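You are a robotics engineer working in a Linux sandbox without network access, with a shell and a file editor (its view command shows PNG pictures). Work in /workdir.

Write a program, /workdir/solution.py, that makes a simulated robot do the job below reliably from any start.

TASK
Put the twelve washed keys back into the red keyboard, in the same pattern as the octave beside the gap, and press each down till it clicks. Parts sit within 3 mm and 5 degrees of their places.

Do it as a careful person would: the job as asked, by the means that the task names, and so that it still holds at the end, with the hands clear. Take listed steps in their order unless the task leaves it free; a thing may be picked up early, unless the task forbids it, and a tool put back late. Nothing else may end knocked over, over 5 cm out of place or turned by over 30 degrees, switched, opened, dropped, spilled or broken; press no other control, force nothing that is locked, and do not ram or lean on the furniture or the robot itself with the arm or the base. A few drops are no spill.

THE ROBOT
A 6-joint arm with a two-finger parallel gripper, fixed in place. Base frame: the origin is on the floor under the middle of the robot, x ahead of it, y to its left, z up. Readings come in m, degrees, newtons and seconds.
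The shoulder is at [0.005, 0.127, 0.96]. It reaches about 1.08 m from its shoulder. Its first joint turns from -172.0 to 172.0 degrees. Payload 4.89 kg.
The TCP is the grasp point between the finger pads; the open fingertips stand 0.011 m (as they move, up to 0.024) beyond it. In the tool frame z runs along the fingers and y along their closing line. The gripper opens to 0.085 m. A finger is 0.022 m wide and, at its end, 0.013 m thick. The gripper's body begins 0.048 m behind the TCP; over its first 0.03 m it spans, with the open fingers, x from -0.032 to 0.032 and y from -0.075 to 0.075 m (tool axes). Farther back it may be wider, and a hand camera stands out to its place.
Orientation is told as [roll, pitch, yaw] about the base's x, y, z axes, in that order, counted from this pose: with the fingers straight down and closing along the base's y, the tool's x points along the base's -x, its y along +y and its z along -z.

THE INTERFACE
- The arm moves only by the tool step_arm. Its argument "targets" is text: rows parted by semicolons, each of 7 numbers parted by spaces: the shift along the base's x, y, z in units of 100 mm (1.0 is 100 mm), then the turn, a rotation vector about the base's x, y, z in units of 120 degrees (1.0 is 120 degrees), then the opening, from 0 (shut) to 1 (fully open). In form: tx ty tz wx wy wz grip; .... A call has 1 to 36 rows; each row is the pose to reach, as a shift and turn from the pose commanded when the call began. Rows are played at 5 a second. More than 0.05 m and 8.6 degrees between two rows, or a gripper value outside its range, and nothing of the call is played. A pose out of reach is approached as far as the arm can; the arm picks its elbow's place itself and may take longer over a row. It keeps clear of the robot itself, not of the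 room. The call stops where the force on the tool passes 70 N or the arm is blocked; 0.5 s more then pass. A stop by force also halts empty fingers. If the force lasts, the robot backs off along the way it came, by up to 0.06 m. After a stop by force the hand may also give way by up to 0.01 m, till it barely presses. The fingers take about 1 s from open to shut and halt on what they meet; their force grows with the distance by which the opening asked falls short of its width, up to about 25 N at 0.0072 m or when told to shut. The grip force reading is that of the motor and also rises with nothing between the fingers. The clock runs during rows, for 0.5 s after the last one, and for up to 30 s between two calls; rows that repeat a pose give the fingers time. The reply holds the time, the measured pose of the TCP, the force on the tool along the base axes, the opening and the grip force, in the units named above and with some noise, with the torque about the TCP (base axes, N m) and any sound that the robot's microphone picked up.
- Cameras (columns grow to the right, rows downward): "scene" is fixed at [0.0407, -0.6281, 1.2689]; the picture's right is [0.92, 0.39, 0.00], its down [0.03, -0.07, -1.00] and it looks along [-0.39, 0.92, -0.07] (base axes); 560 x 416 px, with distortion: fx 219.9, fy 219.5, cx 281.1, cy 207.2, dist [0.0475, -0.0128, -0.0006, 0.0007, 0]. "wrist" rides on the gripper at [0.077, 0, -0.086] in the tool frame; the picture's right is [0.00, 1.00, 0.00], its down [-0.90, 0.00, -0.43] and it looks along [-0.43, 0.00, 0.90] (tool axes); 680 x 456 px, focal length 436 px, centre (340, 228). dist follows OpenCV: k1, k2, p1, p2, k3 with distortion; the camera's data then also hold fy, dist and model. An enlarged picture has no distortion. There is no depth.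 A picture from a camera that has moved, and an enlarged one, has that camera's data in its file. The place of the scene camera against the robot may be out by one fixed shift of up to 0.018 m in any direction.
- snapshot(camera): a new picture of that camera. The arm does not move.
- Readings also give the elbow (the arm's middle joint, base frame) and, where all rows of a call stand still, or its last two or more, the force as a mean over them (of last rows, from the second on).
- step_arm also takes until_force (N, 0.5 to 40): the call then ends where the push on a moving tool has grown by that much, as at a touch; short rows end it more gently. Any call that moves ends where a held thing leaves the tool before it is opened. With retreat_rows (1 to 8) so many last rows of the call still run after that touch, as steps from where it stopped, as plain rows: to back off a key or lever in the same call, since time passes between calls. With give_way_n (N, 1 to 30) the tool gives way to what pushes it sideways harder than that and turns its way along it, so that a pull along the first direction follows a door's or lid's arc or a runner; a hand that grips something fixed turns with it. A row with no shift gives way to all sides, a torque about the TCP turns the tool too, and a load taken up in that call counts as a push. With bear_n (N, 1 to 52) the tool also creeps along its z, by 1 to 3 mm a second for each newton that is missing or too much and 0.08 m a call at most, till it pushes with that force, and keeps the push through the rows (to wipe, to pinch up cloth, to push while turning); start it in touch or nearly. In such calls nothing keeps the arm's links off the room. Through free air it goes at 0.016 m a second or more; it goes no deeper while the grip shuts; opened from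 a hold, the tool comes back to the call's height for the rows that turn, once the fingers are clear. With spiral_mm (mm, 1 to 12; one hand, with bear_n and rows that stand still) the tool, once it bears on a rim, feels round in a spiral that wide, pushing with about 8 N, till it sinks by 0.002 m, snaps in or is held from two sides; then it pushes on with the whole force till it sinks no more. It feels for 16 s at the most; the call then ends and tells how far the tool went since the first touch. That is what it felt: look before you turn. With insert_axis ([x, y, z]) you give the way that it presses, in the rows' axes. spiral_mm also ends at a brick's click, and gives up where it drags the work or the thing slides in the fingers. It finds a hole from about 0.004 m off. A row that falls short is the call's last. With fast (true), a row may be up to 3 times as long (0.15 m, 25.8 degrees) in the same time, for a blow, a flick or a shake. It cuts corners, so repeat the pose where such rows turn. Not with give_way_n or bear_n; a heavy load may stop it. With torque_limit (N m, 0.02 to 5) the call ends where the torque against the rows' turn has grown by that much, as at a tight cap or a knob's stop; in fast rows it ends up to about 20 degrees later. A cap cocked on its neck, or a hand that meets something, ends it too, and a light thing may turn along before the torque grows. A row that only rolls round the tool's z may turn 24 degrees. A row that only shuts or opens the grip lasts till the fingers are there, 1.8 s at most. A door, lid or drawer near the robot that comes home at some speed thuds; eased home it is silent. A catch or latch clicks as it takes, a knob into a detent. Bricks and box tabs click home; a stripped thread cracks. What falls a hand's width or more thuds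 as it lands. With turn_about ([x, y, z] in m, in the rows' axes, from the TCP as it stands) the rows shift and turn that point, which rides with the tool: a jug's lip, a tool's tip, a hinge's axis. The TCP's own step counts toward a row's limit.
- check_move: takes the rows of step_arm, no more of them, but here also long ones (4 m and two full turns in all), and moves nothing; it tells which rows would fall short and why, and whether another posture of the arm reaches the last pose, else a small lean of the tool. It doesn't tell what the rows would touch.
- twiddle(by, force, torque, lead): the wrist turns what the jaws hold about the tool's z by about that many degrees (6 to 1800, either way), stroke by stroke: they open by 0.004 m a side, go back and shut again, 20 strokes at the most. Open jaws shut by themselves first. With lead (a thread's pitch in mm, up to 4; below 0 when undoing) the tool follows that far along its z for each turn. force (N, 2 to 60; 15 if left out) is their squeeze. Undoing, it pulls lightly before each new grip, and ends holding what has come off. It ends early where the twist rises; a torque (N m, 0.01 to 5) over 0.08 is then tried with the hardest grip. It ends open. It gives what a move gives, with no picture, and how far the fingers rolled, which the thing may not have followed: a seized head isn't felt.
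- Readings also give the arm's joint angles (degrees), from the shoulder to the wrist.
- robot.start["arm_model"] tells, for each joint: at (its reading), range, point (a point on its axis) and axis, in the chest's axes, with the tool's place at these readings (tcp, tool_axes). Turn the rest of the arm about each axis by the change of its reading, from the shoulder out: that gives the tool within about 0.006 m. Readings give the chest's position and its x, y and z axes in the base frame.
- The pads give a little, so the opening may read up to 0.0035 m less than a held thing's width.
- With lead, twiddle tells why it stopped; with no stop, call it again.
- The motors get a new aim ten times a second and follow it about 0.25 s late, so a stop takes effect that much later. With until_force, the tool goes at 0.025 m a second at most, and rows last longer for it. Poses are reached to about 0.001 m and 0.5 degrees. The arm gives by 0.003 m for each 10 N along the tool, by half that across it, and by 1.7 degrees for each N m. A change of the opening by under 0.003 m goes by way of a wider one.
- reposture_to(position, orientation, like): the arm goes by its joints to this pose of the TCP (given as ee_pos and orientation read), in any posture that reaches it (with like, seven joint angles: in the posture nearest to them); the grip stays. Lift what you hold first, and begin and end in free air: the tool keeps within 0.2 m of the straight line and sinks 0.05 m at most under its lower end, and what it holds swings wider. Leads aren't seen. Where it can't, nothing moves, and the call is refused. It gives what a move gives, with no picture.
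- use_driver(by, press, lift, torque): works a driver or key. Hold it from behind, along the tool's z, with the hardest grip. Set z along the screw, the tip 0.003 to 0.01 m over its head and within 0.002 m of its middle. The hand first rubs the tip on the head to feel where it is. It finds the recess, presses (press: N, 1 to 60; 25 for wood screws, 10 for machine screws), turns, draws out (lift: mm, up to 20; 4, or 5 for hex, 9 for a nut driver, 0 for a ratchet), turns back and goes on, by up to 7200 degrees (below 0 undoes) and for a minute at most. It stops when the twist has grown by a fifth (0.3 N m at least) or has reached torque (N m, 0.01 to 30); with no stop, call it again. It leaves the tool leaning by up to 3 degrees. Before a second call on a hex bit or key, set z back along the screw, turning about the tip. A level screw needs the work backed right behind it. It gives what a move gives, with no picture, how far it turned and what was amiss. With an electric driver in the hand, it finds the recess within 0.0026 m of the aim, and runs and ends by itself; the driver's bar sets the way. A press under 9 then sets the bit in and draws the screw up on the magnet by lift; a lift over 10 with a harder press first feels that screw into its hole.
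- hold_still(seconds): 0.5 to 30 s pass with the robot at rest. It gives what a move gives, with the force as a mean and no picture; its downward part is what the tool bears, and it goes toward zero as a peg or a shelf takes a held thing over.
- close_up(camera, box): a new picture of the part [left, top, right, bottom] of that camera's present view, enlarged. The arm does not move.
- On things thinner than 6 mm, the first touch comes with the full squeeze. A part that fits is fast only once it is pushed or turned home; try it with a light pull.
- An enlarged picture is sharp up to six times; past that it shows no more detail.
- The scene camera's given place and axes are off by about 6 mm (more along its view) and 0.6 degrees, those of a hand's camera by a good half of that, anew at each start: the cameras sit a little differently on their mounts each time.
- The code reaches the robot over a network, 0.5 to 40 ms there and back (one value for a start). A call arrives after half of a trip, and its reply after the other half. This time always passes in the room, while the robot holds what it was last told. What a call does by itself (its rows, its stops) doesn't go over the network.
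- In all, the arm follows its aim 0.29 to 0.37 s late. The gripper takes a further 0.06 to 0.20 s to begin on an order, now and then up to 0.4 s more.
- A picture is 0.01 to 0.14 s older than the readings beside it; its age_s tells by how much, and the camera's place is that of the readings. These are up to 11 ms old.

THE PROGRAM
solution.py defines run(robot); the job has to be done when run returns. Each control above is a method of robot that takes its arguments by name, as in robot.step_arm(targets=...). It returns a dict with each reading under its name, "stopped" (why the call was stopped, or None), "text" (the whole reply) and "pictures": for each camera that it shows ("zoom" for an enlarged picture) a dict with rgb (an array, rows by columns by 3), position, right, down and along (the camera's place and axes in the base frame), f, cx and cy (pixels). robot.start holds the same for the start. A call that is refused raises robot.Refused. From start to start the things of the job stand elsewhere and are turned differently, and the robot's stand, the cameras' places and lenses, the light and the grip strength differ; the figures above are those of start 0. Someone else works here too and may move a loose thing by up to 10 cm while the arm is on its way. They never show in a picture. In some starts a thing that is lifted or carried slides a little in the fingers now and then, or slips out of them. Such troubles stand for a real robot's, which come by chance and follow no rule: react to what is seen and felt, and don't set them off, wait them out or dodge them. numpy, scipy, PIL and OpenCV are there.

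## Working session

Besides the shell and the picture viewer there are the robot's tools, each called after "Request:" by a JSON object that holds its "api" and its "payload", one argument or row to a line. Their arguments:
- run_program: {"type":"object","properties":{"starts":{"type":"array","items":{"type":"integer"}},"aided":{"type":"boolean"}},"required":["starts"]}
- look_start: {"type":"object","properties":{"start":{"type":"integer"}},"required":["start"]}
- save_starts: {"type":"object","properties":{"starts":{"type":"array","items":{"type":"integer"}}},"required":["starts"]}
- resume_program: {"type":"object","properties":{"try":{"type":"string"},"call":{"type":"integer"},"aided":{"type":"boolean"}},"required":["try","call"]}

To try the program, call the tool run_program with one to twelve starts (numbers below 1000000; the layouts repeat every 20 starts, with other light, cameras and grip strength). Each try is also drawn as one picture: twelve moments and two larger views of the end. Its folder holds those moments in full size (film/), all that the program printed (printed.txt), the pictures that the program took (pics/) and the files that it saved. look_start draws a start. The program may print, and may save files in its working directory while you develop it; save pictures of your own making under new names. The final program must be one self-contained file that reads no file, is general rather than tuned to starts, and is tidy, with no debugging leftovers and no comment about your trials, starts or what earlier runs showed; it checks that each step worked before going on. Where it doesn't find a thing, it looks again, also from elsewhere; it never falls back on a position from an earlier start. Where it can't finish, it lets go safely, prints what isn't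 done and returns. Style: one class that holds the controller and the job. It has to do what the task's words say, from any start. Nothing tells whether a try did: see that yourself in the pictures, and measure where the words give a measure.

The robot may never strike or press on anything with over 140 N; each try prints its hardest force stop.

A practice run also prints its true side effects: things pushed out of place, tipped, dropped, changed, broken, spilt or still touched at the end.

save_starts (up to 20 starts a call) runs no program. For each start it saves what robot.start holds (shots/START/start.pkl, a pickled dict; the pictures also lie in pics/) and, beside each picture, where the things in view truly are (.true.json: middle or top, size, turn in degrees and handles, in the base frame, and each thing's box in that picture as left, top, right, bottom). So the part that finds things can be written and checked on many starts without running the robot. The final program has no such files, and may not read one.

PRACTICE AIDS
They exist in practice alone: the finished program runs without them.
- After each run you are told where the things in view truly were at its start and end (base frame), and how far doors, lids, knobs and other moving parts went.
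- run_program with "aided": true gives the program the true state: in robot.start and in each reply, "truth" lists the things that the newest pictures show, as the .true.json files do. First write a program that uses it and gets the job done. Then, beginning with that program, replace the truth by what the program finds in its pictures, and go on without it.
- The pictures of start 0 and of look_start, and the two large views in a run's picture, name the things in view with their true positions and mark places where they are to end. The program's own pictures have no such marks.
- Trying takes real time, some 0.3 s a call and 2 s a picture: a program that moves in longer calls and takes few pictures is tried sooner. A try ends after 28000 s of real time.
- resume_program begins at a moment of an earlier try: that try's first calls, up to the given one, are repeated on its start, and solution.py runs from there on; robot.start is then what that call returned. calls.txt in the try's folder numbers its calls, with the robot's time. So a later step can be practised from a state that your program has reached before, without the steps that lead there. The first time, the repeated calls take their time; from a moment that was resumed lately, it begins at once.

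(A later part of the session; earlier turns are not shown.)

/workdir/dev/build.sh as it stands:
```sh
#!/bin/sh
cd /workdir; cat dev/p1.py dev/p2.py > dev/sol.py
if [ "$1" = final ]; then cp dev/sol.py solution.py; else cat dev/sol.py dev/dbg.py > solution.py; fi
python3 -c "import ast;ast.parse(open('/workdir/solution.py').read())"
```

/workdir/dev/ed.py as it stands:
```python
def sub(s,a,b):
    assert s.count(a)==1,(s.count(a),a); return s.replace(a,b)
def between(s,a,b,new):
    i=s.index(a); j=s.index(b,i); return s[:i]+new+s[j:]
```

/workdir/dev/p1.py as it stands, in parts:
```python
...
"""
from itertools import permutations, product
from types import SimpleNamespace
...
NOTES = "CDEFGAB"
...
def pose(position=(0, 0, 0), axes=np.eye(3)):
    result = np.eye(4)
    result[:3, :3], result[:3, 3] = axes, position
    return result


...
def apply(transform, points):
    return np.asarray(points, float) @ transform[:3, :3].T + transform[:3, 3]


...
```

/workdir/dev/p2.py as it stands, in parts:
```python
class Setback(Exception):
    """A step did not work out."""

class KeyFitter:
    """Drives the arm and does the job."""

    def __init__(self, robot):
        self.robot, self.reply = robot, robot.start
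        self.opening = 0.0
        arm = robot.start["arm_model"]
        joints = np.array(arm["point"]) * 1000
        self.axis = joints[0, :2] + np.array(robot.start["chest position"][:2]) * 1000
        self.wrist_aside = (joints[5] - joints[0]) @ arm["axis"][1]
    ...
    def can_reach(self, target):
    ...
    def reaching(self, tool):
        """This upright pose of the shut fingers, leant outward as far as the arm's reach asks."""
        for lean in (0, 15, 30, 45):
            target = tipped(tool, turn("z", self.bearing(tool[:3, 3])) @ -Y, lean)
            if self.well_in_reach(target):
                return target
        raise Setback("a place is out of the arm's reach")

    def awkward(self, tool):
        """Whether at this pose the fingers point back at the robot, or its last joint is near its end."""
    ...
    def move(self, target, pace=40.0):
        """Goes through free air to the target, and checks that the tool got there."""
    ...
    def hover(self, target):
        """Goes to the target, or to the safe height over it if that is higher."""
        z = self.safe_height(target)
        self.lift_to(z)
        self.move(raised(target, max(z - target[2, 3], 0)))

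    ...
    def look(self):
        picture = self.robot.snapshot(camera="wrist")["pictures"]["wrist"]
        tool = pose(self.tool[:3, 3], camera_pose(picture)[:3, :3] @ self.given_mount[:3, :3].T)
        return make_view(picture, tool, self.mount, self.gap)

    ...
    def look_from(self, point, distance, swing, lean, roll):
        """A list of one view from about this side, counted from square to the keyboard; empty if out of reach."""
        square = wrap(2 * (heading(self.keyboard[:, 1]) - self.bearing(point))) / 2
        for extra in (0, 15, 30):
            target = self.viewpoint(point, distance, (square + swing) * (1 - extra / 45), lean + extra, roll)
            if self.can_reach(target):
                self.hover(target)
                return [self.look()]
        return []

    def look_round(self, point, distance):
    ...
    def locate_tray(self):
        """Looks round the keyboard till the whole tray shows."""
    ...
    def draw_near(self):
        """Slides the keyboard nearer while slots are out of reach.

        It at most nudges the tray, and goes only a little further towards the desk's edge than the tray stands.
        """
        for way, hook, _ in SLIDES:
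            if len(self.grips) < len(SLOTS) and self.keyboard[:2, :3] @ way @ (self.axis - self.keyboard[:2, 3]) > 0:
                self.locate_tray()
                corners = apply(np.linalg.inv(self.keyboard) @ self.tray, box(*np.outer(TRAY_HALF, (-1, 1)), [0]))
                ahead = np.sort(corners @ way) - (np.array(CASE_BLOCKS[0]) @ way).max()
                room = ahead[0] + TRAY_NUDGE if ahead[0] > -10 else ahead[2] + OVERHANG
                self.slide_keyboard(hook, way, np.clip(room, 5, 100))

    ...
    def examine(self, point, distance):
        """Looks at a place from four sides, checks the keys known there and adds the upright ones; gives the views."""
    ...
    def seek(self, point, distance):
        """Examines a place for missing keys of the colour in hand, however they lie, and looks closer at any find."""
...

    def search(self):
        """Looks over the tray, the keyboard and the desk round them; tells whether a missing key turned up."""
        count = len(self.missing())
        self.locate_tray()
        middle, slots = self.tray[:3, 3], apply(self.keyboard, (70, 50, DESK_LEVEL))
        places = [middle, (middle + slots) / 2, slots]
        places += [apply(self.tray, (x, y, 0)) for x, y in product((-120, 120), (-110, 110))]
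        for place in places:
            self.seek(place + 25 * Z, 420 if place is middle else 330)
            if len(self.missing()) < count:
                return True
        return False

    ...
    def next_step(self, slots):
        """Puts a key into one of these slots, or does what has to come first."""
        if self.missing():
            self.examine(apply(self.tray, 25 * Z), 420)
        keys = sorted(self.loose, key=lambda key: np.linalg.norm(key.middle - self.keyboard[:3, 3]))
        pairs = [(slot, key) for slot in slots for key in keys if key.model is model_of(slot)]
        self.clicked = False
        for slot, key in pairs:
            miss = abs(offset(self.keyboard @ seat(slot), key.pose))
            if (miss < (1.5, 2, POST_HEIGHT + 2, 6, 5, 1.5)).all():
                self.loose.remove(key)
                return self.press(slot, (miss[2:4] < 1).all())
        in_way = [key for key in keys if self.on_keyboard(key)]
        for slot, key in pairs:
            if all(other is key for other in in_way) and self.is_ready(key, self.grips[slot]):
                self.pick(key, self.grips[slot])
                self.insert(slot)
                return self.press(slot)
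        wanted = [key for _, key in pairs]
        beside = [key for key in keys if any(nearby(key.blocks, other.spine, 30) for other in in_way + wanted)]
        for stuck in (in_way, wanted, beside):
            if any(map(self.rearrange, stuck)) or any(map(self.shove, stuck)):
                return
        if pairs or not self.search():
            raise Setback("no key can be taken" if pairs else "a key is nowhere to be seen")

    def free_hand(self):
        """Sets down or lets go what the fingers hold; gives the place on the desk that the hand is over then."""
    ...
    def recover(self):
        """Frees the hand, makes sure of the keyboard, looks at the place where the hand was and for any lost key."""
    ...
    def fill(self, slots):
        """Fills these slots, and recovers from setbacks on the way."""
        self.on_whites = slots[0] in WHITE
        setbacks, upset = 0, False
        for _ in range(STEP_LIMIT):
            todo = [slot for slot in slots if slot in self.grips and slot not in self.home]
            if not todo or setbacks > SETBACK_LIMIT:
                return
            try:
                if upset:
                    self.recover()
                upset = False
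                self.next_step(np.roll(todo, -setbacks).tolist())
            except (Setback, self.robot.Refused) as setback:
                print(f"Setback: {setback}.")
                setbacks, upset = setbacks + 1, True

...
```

```bash
cd /workdir/dev; cat > e17.py <<'E'
from ed import sub
s=open('p1.py').read()
s=sub(s,"from itertools import","from contextlib import suppress\nfrom itertools import")
open('p1.py','w').write(s)
s=open('p2.py').read()
s=sub(s,'''class KeyFitter:
''','''class FellShort(Setback):
    """The arm came only part of the way to a pose."""


class KeyFitter:
''')
s=sub(s,'''                return
        raise Setback("a place is out of the arm's reach")
''','''                return
        raise FellShort("the arm did not get to a place")
''')
s=sub(s,'''            if self.can_reach(target):
                self.hover(target)
                return [self.look()]
''','''            if self.can_reach(target):
                with suppress(FellShort):
                    self.hover(target)
                return [self.look()]
''')
s=sub(s,'''            if self.can_reach(target):
                self.move(target)
                break
''','''            if self.can_reach(target):
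                with suppress(FellShort):
                    self.move(target)
                break
''')
s=sub(s,'''    def search(self):
''','''    def survey(self):
        """Looks over the tray, or more closely at the keys that are known to be left."""
        if self.loose:
            self.examine(np.mean([key.middle for key in self.loose], 0), 280)
        else:
            self.seek(apply(self.tray, 25 * Z), 420)

    def search(self):
''')
s=sub(s,"setbacks, upset = 0, False","setbacks, prepare = 0, self.survey")
s=sub(s,'''                if upset:
                    self.recover()
                upset = False
''','''                if prepare:
                    prepare()
                prepare = None
''')
s=sub(s,"setbacks, upset = setbacks + 1, True","setbacks, prepare = setbacks + 1, self.recover")
s=sub(s,'''            self.search()
            self.fill(NOTES)
            self.examine(np.mean([key.middle for key in self.loose] or [self.tray[:3, 3]], 0), 280)
''','''            self.locate_tray()
            self.fill(NOTES)
''')
open('p2.py','w').write(s)
E
python3 e17.py; ./build.sh final; awk 'length>120' ../solution.py | wc -l; cp ../solution.py final_c.py; md5sum ../solution.py; sed -n '/def fill/,/def review/p' ../solution.py
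```

```text
0
3e30ecb7bef3ff11c2e739f7ba90a194  ../solution.py
def filled(corners, counts):
    """A grid of points through the box round these corners."""
    return box(*map(np.linspace, np.min(corners, 0), np.max(corners, 0), counts))


def clearance(points, blocks):
    """How far each point is from the nearest block (pose, low corner, high corner); below 0 inside one."""
    gaps = np.full(len(points), np.inf)
    for where, low, high in blocks:
        local = (points - where[:3, 3]) @ where[:3, :3]
        gaps = np.minimum(gaps, np.maximum(low - local, local - high).max(1))
    return gaps


def nearby(blocks, points, margin):
    return [block for block in blocks if clearance(points, [block]).min() < margin]


def project(view, points):
    local = (np.asarray(points, float) - view.pose[:3, 3]) @ view.pose[:3, :3]
    return local[..., :2] / np.maximum(local[..., 2:], 1.0) * view.f + view.centre


def on_level(view, pixels, z):
    """Where the rays through these pixels meet the level plane at height z."""
    flat = (np.asarray(pixels, float) - view.centre) / view.f
    rays = np.concatenate([flat, np.ones_like(flat[..., :1])], -1) @ view.pose[:3, :3].T
    return view.pose[:3, 3] + rays * (z - view.pose[2, 3]) / np.minimum(rays[..., 2:], -0.02)


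def sample(image, pixels):
    grid = np.asarray(pixels, np.float32)
    rows = grid.reshape(-1, grid.shape[-2], 2)
    values = cv2.remap(image, rows, None, cv2.INTER_LINEAR, borderMode=cv2.BORDER_REPLICATE)
    return values.reshape(grid.shape[:-1] + image.shape[2:])


def unhidden(view, pixels):
    """Which of these pixels lie in the picture and beside the fingers."""
    height, width = view.free.shape
    x, y = np.moveaxis(np.round(pixels).astype(int), -1, 0)
    inside = (x > 1) & (x < width - 2) & (y > 1) & (y < height - 2)
    return inside & (view.free[np.clip(y, 0, height - 1), np.clip(x, 0, width - 1)] > 0)


def finger_parts(opening):
    """The corners of boxes round the fingers and their links, in the tool's axes."""
    tip, inner = TIP - 13.3 * ((opening - 10) / 75) ** 2, opening / 2
    parts = []
    for side in (-1, 1):
        parts.append(box((-11.5, 11.5), (side * (inner - 0.3), side * (inner + 14.5)), (tip + 0.5, tip - 45)))
        parts.append(box((-15, 19), (side * (inner + 1), side * (inner + 36)), (tip - 36, tip - 70)))
    return parts


def hand_points(opening):
    """Points through the fingers, their links and the camera, in the tool's axes."""
    return np.vstack([filled(part, (6, 5, 5)) for part in finger_parts(opening)] +
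                     [filled(((55, -45, -115), (100, 45, -75)), (3, 5, 3))])


def lowest_tip(axes):
    """From the TCP to the lowest point of the shut fingertips, or to their middle if they are level."""
    return axes @ (*np.clip(-20 * axes[2, :2], -1, 1) * (FINGER_HALF, FINGER_THICKNESS), TIP)


def tipped(tool, axis, angle):
    """The tool leant about this axis, with the fingers' lowest point where their middle was."""
    axes = nudge(np.r_[0, 0, 0, angle * axis])[:3, :3] @ tool[:3, :3]
    return pose(apply(tool, TIP * Z) - lowest_tip(axes), axes)


def make_view(picture, tool, mount, opening):
    """A picture of the hand's camera, with that camera's pose and the mask of what the fingers leave free."""
    rgb = picture["rgb"].astype(np.float32)
    view = SimpleNamespace(rgb=rgb, low=rgb.min(2), high=rgb.max(2), f=picture["f"], tool=tool, pose=tool @ mount,
                           centre=np.array([picture["cx"], picture["cy"]]) - 0.5,
                           free=np.ones(rgb.shape[:2], np.uint8))
    for part in finger_parts(opening):
        cv2.fillConvexPoly(view.free, cv2.convexHull(np.round(project(view, apply(tool, part))).astype(np.int32)), 0)
    return view


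def loft(rings, blocks, white):
    """A key's model from its outlines, top first, and the blocks that fill it, the narrowest last.

    The model has the key's faces, and points along each face's rim.
    """
    rings = np.array(rings, float)
    levels, count = rings.shape[:2]
    corners = rings.reshape(-1, 3)
    faces = [list(range(count)), list(range(levels * count - 1, (levels - 1) * count - 1, -1))]
    for upper in range(0, (levels - 1) * count, count):
        for i in range(count):
            j = (i + 1) % count
            faces.append([upper + i, upper + count + i, upper + count + j, upper + j])
    normals = np.array([np.cross(corners[f], np.roll(corners[f], -1, 0)).sum(0) for f in faces])
    normals /= np.linalg.norm(normals, axis=1, keepdims=True)
    owner = {edge: n for n, face in enumerate(faces) for edge in zip(face, face[1:] + face[:1])}
    rim = []
    for (a, b), n in owner.items():
        length = np.linalg.norm(corners[b] - corners[a])
        along = (corners[b] - corners[a]) / length
        crease = not white and n == 2 and normals[owner[b, a]][1] < -0.9
        spacing = 3.0 if length > 30 else 1.5 if white else 0.7
        for s in np.linspace(1.5, length - 1.5, int(length / spacing)):
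            rim.append([*(corners[a] + s * along), *along, *normals[n], *normals[owner[b, a]], crease])
    if white:
        for t in np.radians(np.arange(0, 360, 15)):
            c, s = np.cos(t), np.sin(t)
            rim.append([DOT_RADIUS * c, DOT_RADIUS * s, 0, s, -c, 0, 0, 0, 1, 0, 0, -1, True])
    rim = np.array(rim)
    width, _, height = blocks[-1, 1] - blocks[-1, 0]
    middle = np.array([blocks[-1, :, 0].mean(), (blocks[0, 0, 1] + blocks[-1, 1, 1]) / 2, -height / 2])
    return SimpleNamespace(white=white, corners=corners, faces=faces, normals=normals, blocks=blocks, middle=middle,
                           width=width, height=height, length=np.ptp(corners[:, 1]), points=rim[:, :3],
                           along=rim[:, 3:6], normal=rim[:, 6:9], neighbour=rim[:, 9:12], crease=rim[:, 12] > 0)


def white_model(note):
    """A white key's model. Its grip is where the fingertips go, its foot the end that it can stand on."""
    left, right = TAILS[note]
    outline = [(-HEAD_HALF, FRONT), (HEAD_HALF, FRONT)]
    outline += [(HEAD_HALF, SHOULDER), (right, SHOULDER)] if right < HEAD_HALF else []
    outline += [(right, REAR), (left, REAR)]
    outline += [(left, SHOULDER), (-HEAD_HALF, SHOULDER)] if left > -HEAD_HALF else []
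    blocks = [((-HEAD_HALF, FRONT, -WHITE_HEIGHT), (HEAD_HALF, SHOULDER, 0)),
              ((left, SHOULDER, -WHITE_HEIGHT), (right, REAR, 0))]
    model = loft([[(x, y, z) for x, y in outline] for z in (0, -WHITE_HEIGHT)], np.array(blocks), True)
    model.note, model.foot, model.grip = note, -Y, np.array([(left + right) / 2, 45.0, -10.5])
    return model


def black_model():
    """The model of the black keys, which are all alike. The grip leaves both ends in the camera's view."""
    levels = ((5.25, -36.3, 0), (6.15, -42.35, -8.6), (6.15, -42.35, -BLACK_HEIGHT))
    rings = np.array([[(-x, y, z), (x, y, z), (x, 42.35, z), (-x, 42.35, z)] for x, y, z in levels])
    model = loft(rings, np.array([(rings.min((0, 1)), rings.max((0, 1)))]), False)
    model.note, model.foot, model.grip = None, Y, np.array([0, 5.0, -12.0])
    return model


WHITE = {note: white_model(note) for note in NOTES}
BLACK = black_model()


def model_of(slot):
    return WHITE.get(slot, BLACK)


def seat(slot):
    """The pose, in the keyboard's axes, of the key that is home in this slot."""
    if slot in BLACK_SLOTS:
        return pose((BLACK_SLOTS[slot], BLACK_ROW, BLACK_RISE))
    return pose((PITCH * NOTES.index(slot), 0, 0))


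class Key:
    """A key's model at a pose, and how well the pictures bear that out."""

    def __init__(self, model, where, score=0.0):
        self.model, self.pose, self.score = model, where, score
        self.middle = apply(where, model.middle)
        self.corners = apply(where, model.corners)
        self.blocks = [(where, low, high) for low, high in model.blocks]
        self.spine = apply(where, model.middle + np.outer(np.linspace(-0.45, 0.45, 15), Y) * model.length)
        self.down = min((X, -X, Y, -Y, Z, -Z), key=lambda axis: where[2, :3] @ axis)
        self.roll = 0 if self.down[1] else wrap(4 * heading(where[2, [2, 0]])) / 4  # the turn that lays it flat

    def overlaps(self, blocks):
        return np.mean(clearance(self.spine, blocks) < -2) > 0.25

    def shows_in(self, views, share):
        """Whether at least two views hold this share of the key's length."""
        return sum(unhidden(view, project(view, self.spine)).mean() > share for view in views) >= 2

    def spread(self, width):
        """How wide a part of this width is from above, as the key lies."""
        return width + self.model.height * abs(np.sin(np.radians(self.roll))) * np.cos(np.radians(self.roll))

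    def varied(self, shift=0.0, roll=0.0, yaw=0.0):
        """The pose shifted along the key and turned about its middle."""
        return self.pose @ pose(self.model.middle + shift * Y, turn("yz", roll, yaw)) @ pose(-self.model.middle)


def fingers_at(point, pointing=-Z, closing=-X):
    """The tool's pose, in a key's axes, with the fingertips at this point; by default the camera is at its front."""
    return pose(point - TIP * pointing, np.c_[np.cross(closing, pointing), closing, pointing])


def grips(model, down, then):
    """Ways to take a key whose axis down points down so that it can be set down with its axis then pointing down.

    Each is the tool's pose in the key's axes, the width between the fingers and a merit. A leaning hand has its
    camera on top while the key lies.
    """
    pointing = (down + then) / np.linalg.norm(down + then)
    lying = next((axis for axis in (down, then) if not axis[1]), None)
    closing = Z if lying is not None and lying[0] else X
    ends = model.blocks[0, 0, 1], model.blocks[-1, 1, 1]
    best_y = np.clip(model.grip[1] - 25 * (down + then)[1], ends[0] + 15, ends[1] - 15)
    sides = [side for side in (-closing, closing) if lying is None or np.cross(side, pointing) @ lying < 0.1]
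    for shift, depth, side, (low, high) in product(GRIP_SHIFTS, GRIP_DEPTHS, sides, model.blocks):
        point, size = (low + high) / 2 * (X + Z) + (best_y + shift) * Y, high - low
        if lying is not None:
            point += lying * (depth - size @ abs(lying) / 2 - FINGER_HALF * abs(pointing[1]))
        if low[1] + FINGER_HALF < point[1] < high[1] - FINGER_HALF and (lying is None or depth < size @ abs(lying)):
            yield fingers_at(point, pointing, side), size @ closing, 0.3 * depth - 0.06 * abs(shift)


def find_dots(view, z):
    """The round, coloured stickers on white ground, taken to lie level at about height z."""
    smooth = cv2.GaussianBlur(view.low, (0, 0), 0.6)
    holes = []
    for level in range(40, 250, 12):
        contours, tree = cv2.findContours((smooth > level).astype(np.uint8), cv2.RETR_CCOMP, cv2.CHAIN_APPROX_NONE)
        for contour, links in zip(contours, tree[0] if contours else ()):
            if links[3] >= 0 and 20 <= len(contour) <= 400:
                middle, (short, long), _ = cv2.fitEllipse(contour)
                area = np.pi / 4 * short * long
                if short > max(7, 0.35 * long) and abs(cv2.contourArea(contour) - area) < 0.06 * area:
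                    holes.append((short, np.array(middle), contour[:, 0]))
    dots = []
    for size, middle, contour in sorted(holes, key=lambda hole: -hole[0]):
        if all(np.linalg.norm(dot.pixel - middle) > size / 2 for dot in dots):
            centre = on_level(view, middle, z)
            dot = measure_dot(view, centre, np.linalg.norm(on_level(view, contour, z) - centre, axis=1).mean())
            dots += [dot] if dot else []
    return dots


def note_of(tint):
    """The note whose sticker has this colour, which is given against white; None if it has no colour."""
    hue, saturation, _ = cv2.cvtColor(np.float32(tint)[None, None], cv2.COLOR_RGB2HSV)[0, 0]
    return NOTES[int(np.argmin(abs(wrap(hue - np.array(DOT_HUES)))))] if saturation > 0.1 else None


def measure_dot(view, centre, radius):
    """Fits a circle to a sticker's rim and reads its colour against the white round it."""
    angles = np.linspace(0, 2 * np.pi, 48, endpoint=False)
    spokes = np.c_[np.cos(angles), np.sin(angles), np.zeros(48)]
    design = np.c_[spokes[:, :2], np.ones(48)]
    steps = np.linspace(0.8, 1.2, 21)
    for _ in range(3):
        colours = sample(view.rgb, project(view, centre + spokes[:, None] * steps[:, None] * radius))
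        inner, outer = np.median(colours[:, 1], 0), np.median(colours[:, -2], 0)
        contrast = outer - inner
        if contrast @ contrast < 400:
            return None
        inked = np.clip((outer - colours) @ contrast / (contrast @ contrast), 0, 1)
        rim = (steps[0] + (inked[:, 1:] + inked[:, :-1]).sum(1) / 100) * radius
        weight = np.ones(48)
        for _ in range(4):
            circle = np.linalg.lstsq(design * weight[:, None], rim * weight, rcond=None)[0]
            miss = (rim - design @ circle) / radius
            weight = 1 / np.hypot(1, miss / 0.015)
        centre, radius = centre + [circle[0], circle[1], 0], circle[2]
    note = note_of(inner / np.maximum(outer, 1))
    if note is None or np.median(abs(miss)) > 0.03 or outer.min() < 0.5 * outer.max():
        return None
    return SimpleNamespace(pixel=project(view, centre), point=centre, radius=radius, note=note, white=outer.min())


def silhouette(view, model, where, least_facing=0.0):
    """The mask of those faces of a key that face the camera by more than this cosine."""
    mask = np.zeros(view.free.shape, np.uint8)
    corners = np.round(project(view, apply(where, model.corners)) * 16).astype(np.int32)
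    eye = apply(np.linalg.inv(where), view.pose[:3, 3])
    for face, normal in zip(model.faces, model.normals):
        towards = eye - model.corners[face].mean(0)
        if normal @ towards > least_facing * np.linalg.norm(towards):
            cv2.fillPoly(mask, [corners[face]], 1, shift=4)
    return mask


def find_edges(view, model, where, span):
    """Seeks the key's edges within span pixels of where the model shows them.

    A black key's faces mirror the light when they are seen at a grazing angle, so they count as outside it.
    """
    towards = apply(np.linalg.inv(where), view.pose[:3, 3]) - model.points
    towards /= np.linalg.norm(towards, axis=1, keepdims=True)
    own, beyond = (model.normal * towards).sum(1), (model.neighbour * towards).sum(1)
    seen = (own > 0) & (beyond <= 0) if model.white else (own > 0.16) & (beyond < 0.33)
    crease = model.crease | model.white & (model.normal @ where[2, :3] > 0.8)
    seen = (seen | crease & (own > 0.3)) & (abs((model.along * towards).sum(1)) < 0.92)
    points = model.points[seen]
    pixels = project(view, apply(where, points))
    along = project(view, apply(where, points + model.along[seen])) - pixels
    outward = along[:, ::-1] * [-1, 1] / np.maximum(np.linalg.norm(along, axis=1, keepdims=True), 1e-6)
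    mask = silhouette(view, model, where, 0 if model.white else 0.33)
    clear = sample(mask, (pixels + 2.5 * outward)[None])[0] == 0
< truncated lines 295-985 >
...l, bar)], self.solids())
                 for model in models]
        for key in sorted(found, key=lambda key: -key.score):
            self.note_key(key, 0.45)
            if key in self.loose:
                self.examine(key.middle, 280)

    def survey(self):
        """Looks over the tray, or more closely at the keys that are known to be left."""
        if self.loose:
            self.examine(np.mean([key.middle for key in self.loose], 0), 280)
        else:
            self.seek(apply(self.tray, 25 * Z), 420)

    def search(self):
        """Looks over the tray, the keyboard and the desk round them; tells whether a missing key turned up."""
        count = len(self.missing())
        self.locate_tray()
        middle, slots = self.tray[:3, 3], apply(self.keyboard, (70, 50, DESK_LEVEL))
        places = [middle, (middle + slots) / 2, slots]
        places += [apply(self.tray, (x, y, 0)) for x, y in product((-120, 120), (-110, 110))]
        for place in places:
            self.seek(place + 25 * Z, 420 if place is middle else 330)
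            if len(self.missing()) < count:
                return True
        return False

    # Taking and setting down.

    def take(self, key, grip, width):
        """Comes down on a key and closes the fingers; grip is the tool's pose in the axes of the key laid flat."""
        target, spread = key.varied(roll=key.roll) @ grip, key.spread(width)
        rise = key.corners[:, 2].max() + 4 - apply(target, hand_points(width))[:, 2].min()
        self.opening = spread + 8
        self.align(raised(target, rise), 0.6, 1.0)
        self.lower_to(target[2, 3], 5, 3)
        if self.tool[2, 3] > target[2, 3] + 2:
            raise Setback("the fingers met something beside the key")
        self.set_fingers(0)
        if not width - 2.5 < self.gap < spread + 2.5:
            raise Setback("the fingers did not close on the key")
        self.held = Key(key.model, np.linalg.inv(grip @ pose(offset(target, self.tool)[:3] * (X + Z))))

    def let_go(self):
        self.held = None
        self.set_fingers(self.gap + 6)

    @staticmethod
    def room_for(key, grip, width, solids):
        """How far the open hand stays from the solids when it takes a key, or that key as it is lifted."""
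        hand = apply(key.varied(roll=key.roll) @ grip, hand_points(key.spread(width) + 8))
        return clearance(np.vstack([hand, key.spine + 20 * Z]), solids).min()

    def free_grips(self, key, then, solids):
        """The grips, the best first, that are free both where a key lies and once its axis then points down."""
        choices, solids = [], nearby(solids, key.spine, 70)
        for grip, width, merit in grips(key.model, key.down, then):
            target = key.varied(roll=key.roll) @ grip
            above_floor = (key.model.corners @ then).max() - (apply(grip, hand_points(width + 8)) @ then).max()
            firm = abs(key.roll) < 10 or (apply(grip, TIP * Z) - key.model.middle) @ key.down > 0
            room = self.room_for(key, grip, width, solids) if firm and above_floor > 1 else 0
            if room > 0.8 and not self.awkward(target):
                camera_inward = target[:2, 0] @ (self.axis - key.middle[:2]) > 0
                choices.append((merit + 2 * min(room, 2) + camera_inward, grip, width))
        return [choice[1:] for choice in sorted(choices, key=lambda choice: -choice[0])]

    @staticmethod
    def next_down(model, down):
        """The axis to turn down next: a key that lies on a wrong side gets upright by way of its foot."""
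        return -Z if down[1] or down[2] < 0 else model.foot

    def free_place(self, then):
        """A pose on the tray for the held key, with its axis then down, that leaves room for the next grip."""
        model, obstacles = self.held.model, self.obstacles()
        level = Rotation.align_vectors([-Z], [then])[0].as_matrix()
        standing = pose((0, 0, (model.corners @ then).max()), level) @ pose(then * (then @ model.middle) - model.middle)
        grip, onward = np.linalg.inv(self.held.pose), self.next_down(model, then)
        tools = grip, fingers_at(model.grip) if (then == onward).all() else next(grips(model, then, onward))[0]
        body = np.vstack([filled(block, (3, 9, 3)) for block in model.blocks])
        choices = []
        for x, y, yaw in product(range(-120, 121, 20), range(-80, 81, 20), range(0, 360, 15)):
            where = self.tray @ pose((x, y, TRAY_FLOOR), turn("z", yaw)) @ standing
            if not any(self.awkward(where @ tool) for tool in tools):
                choices.append((min(clearance(apply(where, body), obstacles).min(), 25) - np.hypot(x, y) / 50, where))
        hands = np.vstack([apply(tool, hand_points(self.gap + 8)) for tool in tools])
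        choices = [(min(room, clearance(apply(where, hands), obstacles).min() + 8), where)
                   for room, where in sorted(choices, key=lambda choice: -choice[0])[:150]]
        for _, where in sorted(choices, key=lambda choice: -choice[0])[:30]:
            if all(self.can_reach(where @ tool) for tool in tools):
                return where
        raise Setback("the tray has no free place in reach")

    def set_down(self, then):
        """Sets the held key down on the tray with its axis then pointing down."""
        self.lift_to(self.safe_height(self.tool))
        key = Key(self.held.model, self.free_place(then))
        target = key.pose @ np.linalg.inv(self.held.pose)
        self.hover(target)
        self.align(raised(target, 16), 1.5, 1.5)
        self.lower_to(target[2, 3] - 4, 3, 1.5)
        self.let_go()
        self.loose.append(key)
        return key

    def rearrange(self, key):
        """Brings a key one step nearer to standing upright and free on the tray; tells whether it could."""
        steady = abs(key.roll) < 10 and not self.on_keyboard(key)
        for then in (self.next_down(key.model, key.down), key.down) if steady else (key.down,):
            for grip, width in self.free_grips(key, then, self.solids(key))[:4]:
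                if self.can_reach(key.pose @ grip):
                    self.hover(key.varied(roll=key.roll) @ grip)
                    self.loose.remove(key)
                    self.take(key, grip, width)
                    self.seek(self.set_down(then).middle, 280)
                    return True
        return False

    def pushing_pose(self, key, path, solids):
        """A pose for the shut fingers, behind a key or else on top of it, that stays free along this path; or None."""
        top = pose((*key.middle[:2], key.corners[:, 2].max()), turn("z", heading(path[-1])))
        behind = apply(np.linalg.inv(top), key.corners)[:, 0].min() - FINGER_THICKNESS - 3
        middle = key.middle[2] - top[2, 3]
        places = (behind, middle - 2), (behind, middle + 2.5), (0, -2)
        for (x, z), y, spin in product(places, (0, -4, 4, -8, 8), range(0, 360, 90)):
            tool = top @ pose((x, y, z), turn("z", spin)) @ fingers_at(np.zeros(3))
            swept = np.vstack(apply(tool, hand_points(0)) + path[::2, None])
            if not self.awkward(tool) and clearance(swept, nearby(solids, swept, 1)).min() > 0.5:
                return tool
        return None

    def shove(self, key):
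        """Slides a hemmed-in key to where it can be taken; tells whether there was a way."""
        solids, body = self.solids(key), apply(key.pose, key.model.points) + Z
        slack = min(clearance(body, solids).min(), 0) - 2.5
        for length, where, spin in product(range(10, 140, 10), (key.pose, self.keyboard), range(0, 360, 90)):
            way = turn("z", heading(where[:, 1]) + spin) @ X
            path, moved = np.linspace(0, length * way, length // 5 + 1), Key(key.model, pose(length * way) @ key.pose)
            if clearance(np.vstack(body + path[:, None]), solids).min() < slack:
                continue
            if self.free_grips(moved, key.down, solids) and (tool := self.pushing_pose(key, path, solids)) is not None:
                self.hover(tool)
                self.align(raised(tool, 20), 1, 1)
                self.lower_to(min(tool[2, 3], key.middle[2] + 2.5 + TIP), 3, 1.5)
                self.push((length + 10) * way, 10, 4)
                self.loose[self.loose.index(key)] = moved
                self.seek(moved.middle, 280)
                return True
        return False

    # Putting a key in.

    def is_ready(self, key, grip):
        """Whether a key stands upright, with room for this grip."""
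        target = key.pose @ grip
        return (key.pose[2, 2] > 0.97 and abs(key.roll) < 5 and abs(self.end_joints(target)[1]) < WRIST_LIMIT
                and self.room_for(key, grip, key.model.width, self.solids(key)) > 0.8 and self.can_reach(target))

    def pick(self, key, grip):
        """Takes an upright key after a near look at it."""
        model = key.model
        self.opening = model.width + 8
        self.hover(key.pose @ grip)
        self.loose.remove(key)
        key = fit_key([self.look()], model, key.pose, (3, 3, .5, .1, .1, 3), (12, 8, 5, 3, 2, 2))
        if key.score < 0.65:
            raise Setback("the key is no longer where it was")
        self.take(key, grip, model.width)

    def measure_held(self, view):
        """Finds how the key sits in the fingers; it counts as having slid only where the picture clearly says so."""
        model, guess = self.held.model, view.tool @ self.held.pose
        steady = fit_key([view], model, guess, (.3, .5, .03, .03, .03, .3))
        key, sunk = (fit_key([view], model, start, (.3, 4, 4, 5, .2, 1.5), (12, 8, 5, 3, 2, 2))
                     for start in (guess, guess @ pose(-5 * Z)))
        key = sunk if sunk.score > key.score + 0.08 else key
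        if max(key.score, steady.score) < 0.47:
            raise Setback("the key sits askew in the fingers")
        slide = abs(offset(guess @ pose(model.grip), key.pose @ pose(model.grip)))
        if key.score < steady.score + 0.08 or (slide < (1, 1.2, 2, 1.5, 1, 1)).all():
            key = steady
        self.held = Key(model, np.linalg.inv(view.tool) @ key.pose)

    def insert(self, slot):
        """Lowers the held key onto its posts and lets go."""
        white = self.held.model.white
        for _ in range(4):
            self.hover(self.keyboard @ seat(slot) @ np.linalg.inv(self.held.pose) @ pose((0 if white else 20, 0, 0)))
            view = self.look()
            self.measure_held(view)
            if not self.track_keyboard(view):
                raise Setback("the keyboard is no longer where it was")
            goal = self.keyboard @ seat(slot) @ np.linalg.inv(self.held.pose)
            self.align(raised(goal, WHITE_HEIGHT + BLACK_RISE + 3), 0.3, 0.5)
            floor = self.keyboard[2, 3] + 0.7 - lowest_tip(goal[:3, :3])[2]
            self.lower_to(floor, 4)
            if self.tool[2, 3] < max(goal[2, 3] + POST_HEIGHT + 4, floor + 1.5):
                self.line_up(goal, self.keyboard[:3, 1])
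                self.let_go()
                return
        raise Setback("the key would not go into its slot")

    def press(self, slot, looks_home=False):
        """Presses the key with shut fingers till it clicks, or just once if it looks home already."""
        model = model_of(slot)
        x = model.grip[0] + {"C": 2, "F": 2, "E": -2, "B": -2}.get(slot, 0)
        for y, force in ((0, 14), (-25, 18), (25, 18), (0, 28)):
            top = self.reaching(self.keyboard @ seat(slot) @ fingers_at((x, model.grip[1] + y, 0)))
            self.lift_to(self.safe_height(top))
            self.opening = 0
            self.hover(top)
            self.move(raised(top, POST_HEIGHT + 6))
            self.push((top[2, 3] - self.tool[2, 3] - force / 1.6) * Z, force, 1.5)
            if (self.clicked or looks_home) and self.tool[2, 3] < top[2, 3] + 2:
                self.home.append(slot)
                return
        raise Setback("the key did not click")

    # The job.

    def next_step(self, slots):
        """Puts a key into one of these slots, or does what has to come first."""
        if self.missing():
            self.examine(apply(self.tray, 25 * Z), 420)
        keys = sorted(self.loose, key=lambda key: np.linalg.norm(key.middle - self.keyboard[:3, 3]))
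        pairs = [(slot, key) for slot in slots for key in keys if key.model is model_of(slot)]
        self.clicked = False
        for slot, key in pairs:
            miss = abs(offset(self.keyboard @ seat(slot), key.pose))
            if (miss < (1.5, 2, POST_HEIGHT + 2, 6, 5, 1.5)).all():
                self.loose.remove(key)
                return self.press(slot, (miss[2:4] < 1).all())
        in_way = [key for key in keys if self.on_keyboard(key)]
        for slot, key in pairs:
            if all(other is key for other in in_way) and self.is_ready(key, self.grips[slot]):
                self.pick(key, self.grips[slot])
                self.insert(slot)
                return self.press(slot)
        wanted = [key for _, key in pairs]
        beside = [key for key in keys if any(nearby(key.blocks, other.spine, 30) for other in in_way + wanted)]
        for stuck in (in_way, wanted, beside):
            if any(map(self.rearrange, stuck)) or any(map(self.shove, stuck)):
                return
        if pairs or not self.search():
            raise Setback("no key can be taken" if pairs else "a key is nowhere to be seen")

    def free_hand(self):
        """Sets down or lets go what the fingers hold; gives the place on the desk that the hand is over then."""
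        if self.held:
            self.set_down(Key(self.held.model, self.tool @ self.held.pose).down)
        elif not self.opening:
            self.let_go()
        return apply(self.tool, TIP * Z) * (X + Y) + (self.desk + 25) * Z

    def recover(self):
        """Frees the hand, makes sure of the keyboard, looks at the place where the hand was and for any lost key."""
        place = self.free_hand()
        if not self.track_keyboard(self.look_from_above(self.keyboard[:3, 3])):
            self.locate_keyboard()
        self.seek(place, 330)
        if any(model.white == self.on_whites for model in self.missing()):
            self.search()

    def fill(self, slots):
        """Fills these slots, and recovers from setbacks on the way."""
        self.on_whites = slots[0] in WHITE
        setbacks, prepare = 0, self.survey
        for _ in range(STEP_LIMIT):
            todo = [slot for slot in slots if slot in self.grips and slot not in self.home]
            if not todo or setbacks > SETBACK_LIMIT:
                return
            try:
                if prepare:
                    prepare()
                prepare = None
                self.next_step(np.roll(todo, -setbacks).tolist())
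            except (Setback, self.robot.Refused) as setback:
                print(f"Setback: {setback}.")
                setbacks, prepare = setbacks + 1, self.recover

    def review(self):
```

Request:
{"api": "run_program", "payload": {
  "starts": [317,337,302,304]
}}

```text
start 317: the program ran to its end; ended at 483 s after 341 calls; force stops 0; side effects: none; picture: runs/043_start317/film.png
truly, at the start (base frame, m): practice keyboard middle [-0.007, 0.847, 0.75], turned -51.0 degrees; red dot key middle [0.183, 0.581, 0.734], turned -45.0 degrees; orange dot key middle [0.338, 0.425, 0.734], turned -45.0 degrees; yellow dot key middle [0.245, 0.519, 0.734], turned -45.0 degrees; green dot key middle [0.307, 0.456, 0.734], turned -45.0 degrees; blue dot key middle [0.152, 0.613, 0.734], turned -45.0 degrees; purple dot key middle [0.276, 0.487, 0.734], turned -45.0 degrees; pink dot key middle [0.214, 0.55, 0.734], turned -45.0 degrees; black key middle [0.252, 0.68, 0.739], turned -45.0 degrees; black key middle [0.291, 0.641, 0.739], turned -45.0 degrees; black key middle [0.329, 0.601, 0.739], turned -45.0 degrees; black key middle [0.368, 0.562, 0.739], turned -45.0 degrees; black key middle [0.406, 0.523, 0.739], turned -45.0 degrees; drying tray middle [0.278, 0.551, 0.726], turned -45.0 degrees
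truly, at the end (base frame, m): practice keyboard middle [-0.007, 0.847, 0.75], turned -51.0 degrees; red dot key middle [-0.015, 0.813, 0.746], turned -51.0 degrees; orange dot key middle [-0.001, 0.795, 0.746], turned -51.0 degrees; yellow dot key middle [0.014, 0.777, 0.746], turned -51.0 degrees; green dot key middle [0.029, 0.759, 0.746], turned -51.0 degrees; blue dot key middle [0.044, 0.74, 0.746], turned -51.0 degrees; purple dot key middle [0.059, 0.722, 0.746], turned -51.0 degrees; pink dot key middle [0.074, 0.704, 0.746], turned -51.0 degrees; black key middle [0.01, 0.821, 0.752], turned -51.0 degrees; black key middle [0.028, 0.8, 0.752], turned -51.0 degrees; black key middle [0.053, 0.768, 0.751], turned -51.0 degrees; black key middle [0.07, 0.747, 0.751], turned -51.0 degrees; black key middle [0.087, 0.726, 0.751], turned -51.0 degrees; keyboard leaflet middle [0.189, 0.981, 0.853], turned -45.0 degrees
All twelve keys are home.

start 337: the program ran to its end; ended at 535 s after 363 calls; force stops 0; side effects: none; picture: runs/043_start337/film.png
truly, at the start (base frame, m): practice keyboard middle [-0.007, 0.847, 0.75], turned -51.0 degrees; red dot key middle [0.183, 0.581, 0.734], turned -45.0 degrees; orange dot key middle [0.338, 0.425, 0.734], turned -45.0 degrees; yellow dot key middle [0.245, 0.519, 0.734], turned -45.0 degrees; green dot key middle [0.307, 0.456, 0.734], turned -45.0 degrees; blue dot key middle [0.152, 0.613, 0.734], turned -45.0 degrees; purple dot key middle [0.276, 0.487, 0.734], turned -45.0 degrees; pink dot key middle [0.214, 0.55, 0.734], turned -45.0 degrees; black key middle [0.252, 0.68, 0.739], turned -45.0 degrees; black key middle [0.291, 0.641, 0.739], turned -45.0 degrees; black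 key middle [0.329, 0.601, 0.739], turned -45.0 degrees; black key middle [0.368, 0.562, 0.739], turned -45.0 degrees; black key middle [0.406, 0.523, 0.739], turned -45.0 degrees; tall power valve middle [0.59, 0.222, 0.796], turned -35.0 degrees; bulbous rectifier valve middle [0.55, 0.182, 0.802], turned -15.0 degrees; valve guard middle [0.428, 0.194, 0.747], turned 45.0 degrees
truly, at the end (base frame, m): practice keyboard middle [-0.007, 0.847, 0.75], turned -51.0 degrees; red dot key middle [-0.015, 0.813, 0.746], turned -51.0 degrees; orange dot key middle [-0.001, 0.795, 0.746], turned -51.0 degrees; yellow dot key middle [0.014, 0.777, 0.746], turned -51.0 degrees; green dot key middle [0.029, 0.759, 0.746], turned -51.0 degrees; blue dot key middle [0.044, 0.74, 0.746], turned -51.0 degrees; purple dot key middle [0.059, 0.722, 0.746], turned -51.0 degrees; pink dot key middle [0.074, 0.704, 0.746], turned -51.0 degrees; black key middle [0.01, 0.822, 0.751], turned -51.0 degrees; black key middle [0.027, 0.8, 0.751], turned -51.0 degrees; black key middle [0.053, 0.768, 0.752], turned -51.0 degrees; black key middle [0.07, 0.747, 0.752], turned -51.0 degrees; black key middle [0.087, 0.726, 0.751], turned -51.0 degrees; keyboard leaflet middle [0.189, 0.981, 0.853], turned -45.0 degrees
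Setback: the fingers met something beside the key.
All twelve keys are home.

start 302: the program ran to its end; ended at 472 s after 333 calls; force stops 0; side effects: none; picture: runs/043_start302/film.png
truly, at the start (base frame, m): practice keyboard middle [-0.006, 0.85, 0.75], turned -49.0 degrees; red dot key middle [0.185, 0.578, 0.734], turned -45.0 degrees; orange dot key middle [0.34, 0.422, 0.734], turned -45.0 degrees; yellow dot key middle [0.247, 0.515, 0.734], turned -45.0 degrees; green dot key middle [0.309, 0.453, 0.734], turned -45.0 degrees; blue dot key middle [0.153, 0.609, 0.734], turned -45.0 degrees; purple dot key middle [0.278, 0.484, 0.734], turned -45.0 degrees; pink dot key middle [0.216, 0.547, 0.734], turned -45.0 degrees; black key middle [0.252, 0.677, 0.739], turned -45.0 degrees; black key middle [0.291, 0.638, 0.739], turned -45.0 degrees; black key middle [0.33, 0.599, 0.739], turned -45.0 degrees; black key middle [0.369, 0.56, 0.739], turned -45.0 degrees; black key middle [0.408, 0.521, 0.739], turned -45.0 degrees
truly, at the end (base frame, m): practice keyboard middle [-0.006, 0.85, 0.75], turned -49.0 degrees; red dot key middle [-0.013, 0.816, 0.746], turned -49.0 degrees; orange dot key middle [0.003, 0.799, 0.746], turned -49.0 degrees; yellow dot key middle [0.018, 0.781, 0.746], turned -49.0 degrees; green dot key middle [0.034, 0.763, 0.746], turned -48.0 degrees; blue dot key middle [0.05, 0.746, 0.746], turned -48.0 degrees; purple dot key middle [0.065, 0.728, 0.746], turned -49.0 degrees; pink dot key middle [0.081, 0.71, 0.746], turned -49.0 degrees; black key middle [0.012, 0.826, 0.752], turned -49.0 degrees; black key middle [0.031, 0.805, 0.751], turned -48.0 degrees; black key middle [0.058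, 0.773, 0.752], turned -48.0 degrees; black key middle [0.076, 0.754, 0.752], turned -48.0 degrees; black key middle [0.094, 0.733, 0.751], turned -49.0 degrees; keyboard leaflet middle [0.2, 0.982, 0.853], turned -45.0 degrees
All twelve keys are home.

start 304: the program ran to its end; ended at 851 s after 782 calls; force stops 0; side effects: none; picture: runs/043_start304/film.png
truly, at the start (base frame, m): practice keyboard middle [-0.025, 0.928, 0.75], turned 131.0 degrees; red dot key middle [0.185, 0.648, 0.734], turned -45.0 degrees; orange dot key middle [0.34, 0.493, 0.734], turned -45.0 degrees; yellow dot key middle [0.247, 0.586, 0.734], turned -45.0 degrees; green dot key middle [0.309, 0.524, 0.734], turned -45.0 degrees; blue dot key middle [0.153, 0.68, 0.734], turned -45.0 degrees; purple dot key middle [0.278, 0.555, 0.734], turned -45.0 degrees; pink dot key middle [0.216, 0.617, 0.734], turned -45.0 degrees; black key middle [0.252, 0.747, 0.739], turned -45.0 degrees; black key middle [0.291, 0.709, 0.739], turned -45.0 degrees; black key middle [0.33, 0.67, 0.739], turned -45.0 degrees; black key middle [0.369, 0.631, 0.739], turned -45.0 degrees; black key middle [0.408, 0.592, 0.739], turned -45.0 degrees; drying tray middle [0.279, 0.619, 0.726], turned -45.0 degrees; valve guard middle [0.428, 0.265, 0.747], turned 45.0 degrees
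truly, at the end (base frame, m): practice keyboard middle [-0.026, 0.922, 0.75], turned 136.0 degrees; red dot key middle [-0.022, 0.957, 0.746], turned 136.0 degrees; orange dot key middle [-0.039, 0.973, 0.746], turned 136.0 degrees; yellow dot key middle [-0.056, 0.989, 0.746], turned 136.0 degrees; green dot key middle [-0.073, 1.006, 0.746], turned 136.0 degrees; blue dot key middle [-0.089, 1.022, 0.746], turned 136.0 degrees; purple dot key middle [-0.106, 1.039, 0.746], turned 136.0 degrees; black key middle [-0.046, 0.945, 0.752], turned 136.0 degrees; keyboard leaflet middle [0.183, 1.061, 0.853], turned -45.0 degrees
All twelve keys are home.
```

```bash
cd /workdir; md5sum solution.py dev/final_c.py; wc -l solution.py; ls
```

```text
3e30ecb7bef3ff11c2e739f7ba90a194  solution.py
3e30ecb7bef3ff11c2e739f7ba90a194  dev/final_c.py
1404 solution.py
dev
pics
runs
shots
solution.py
start0
```

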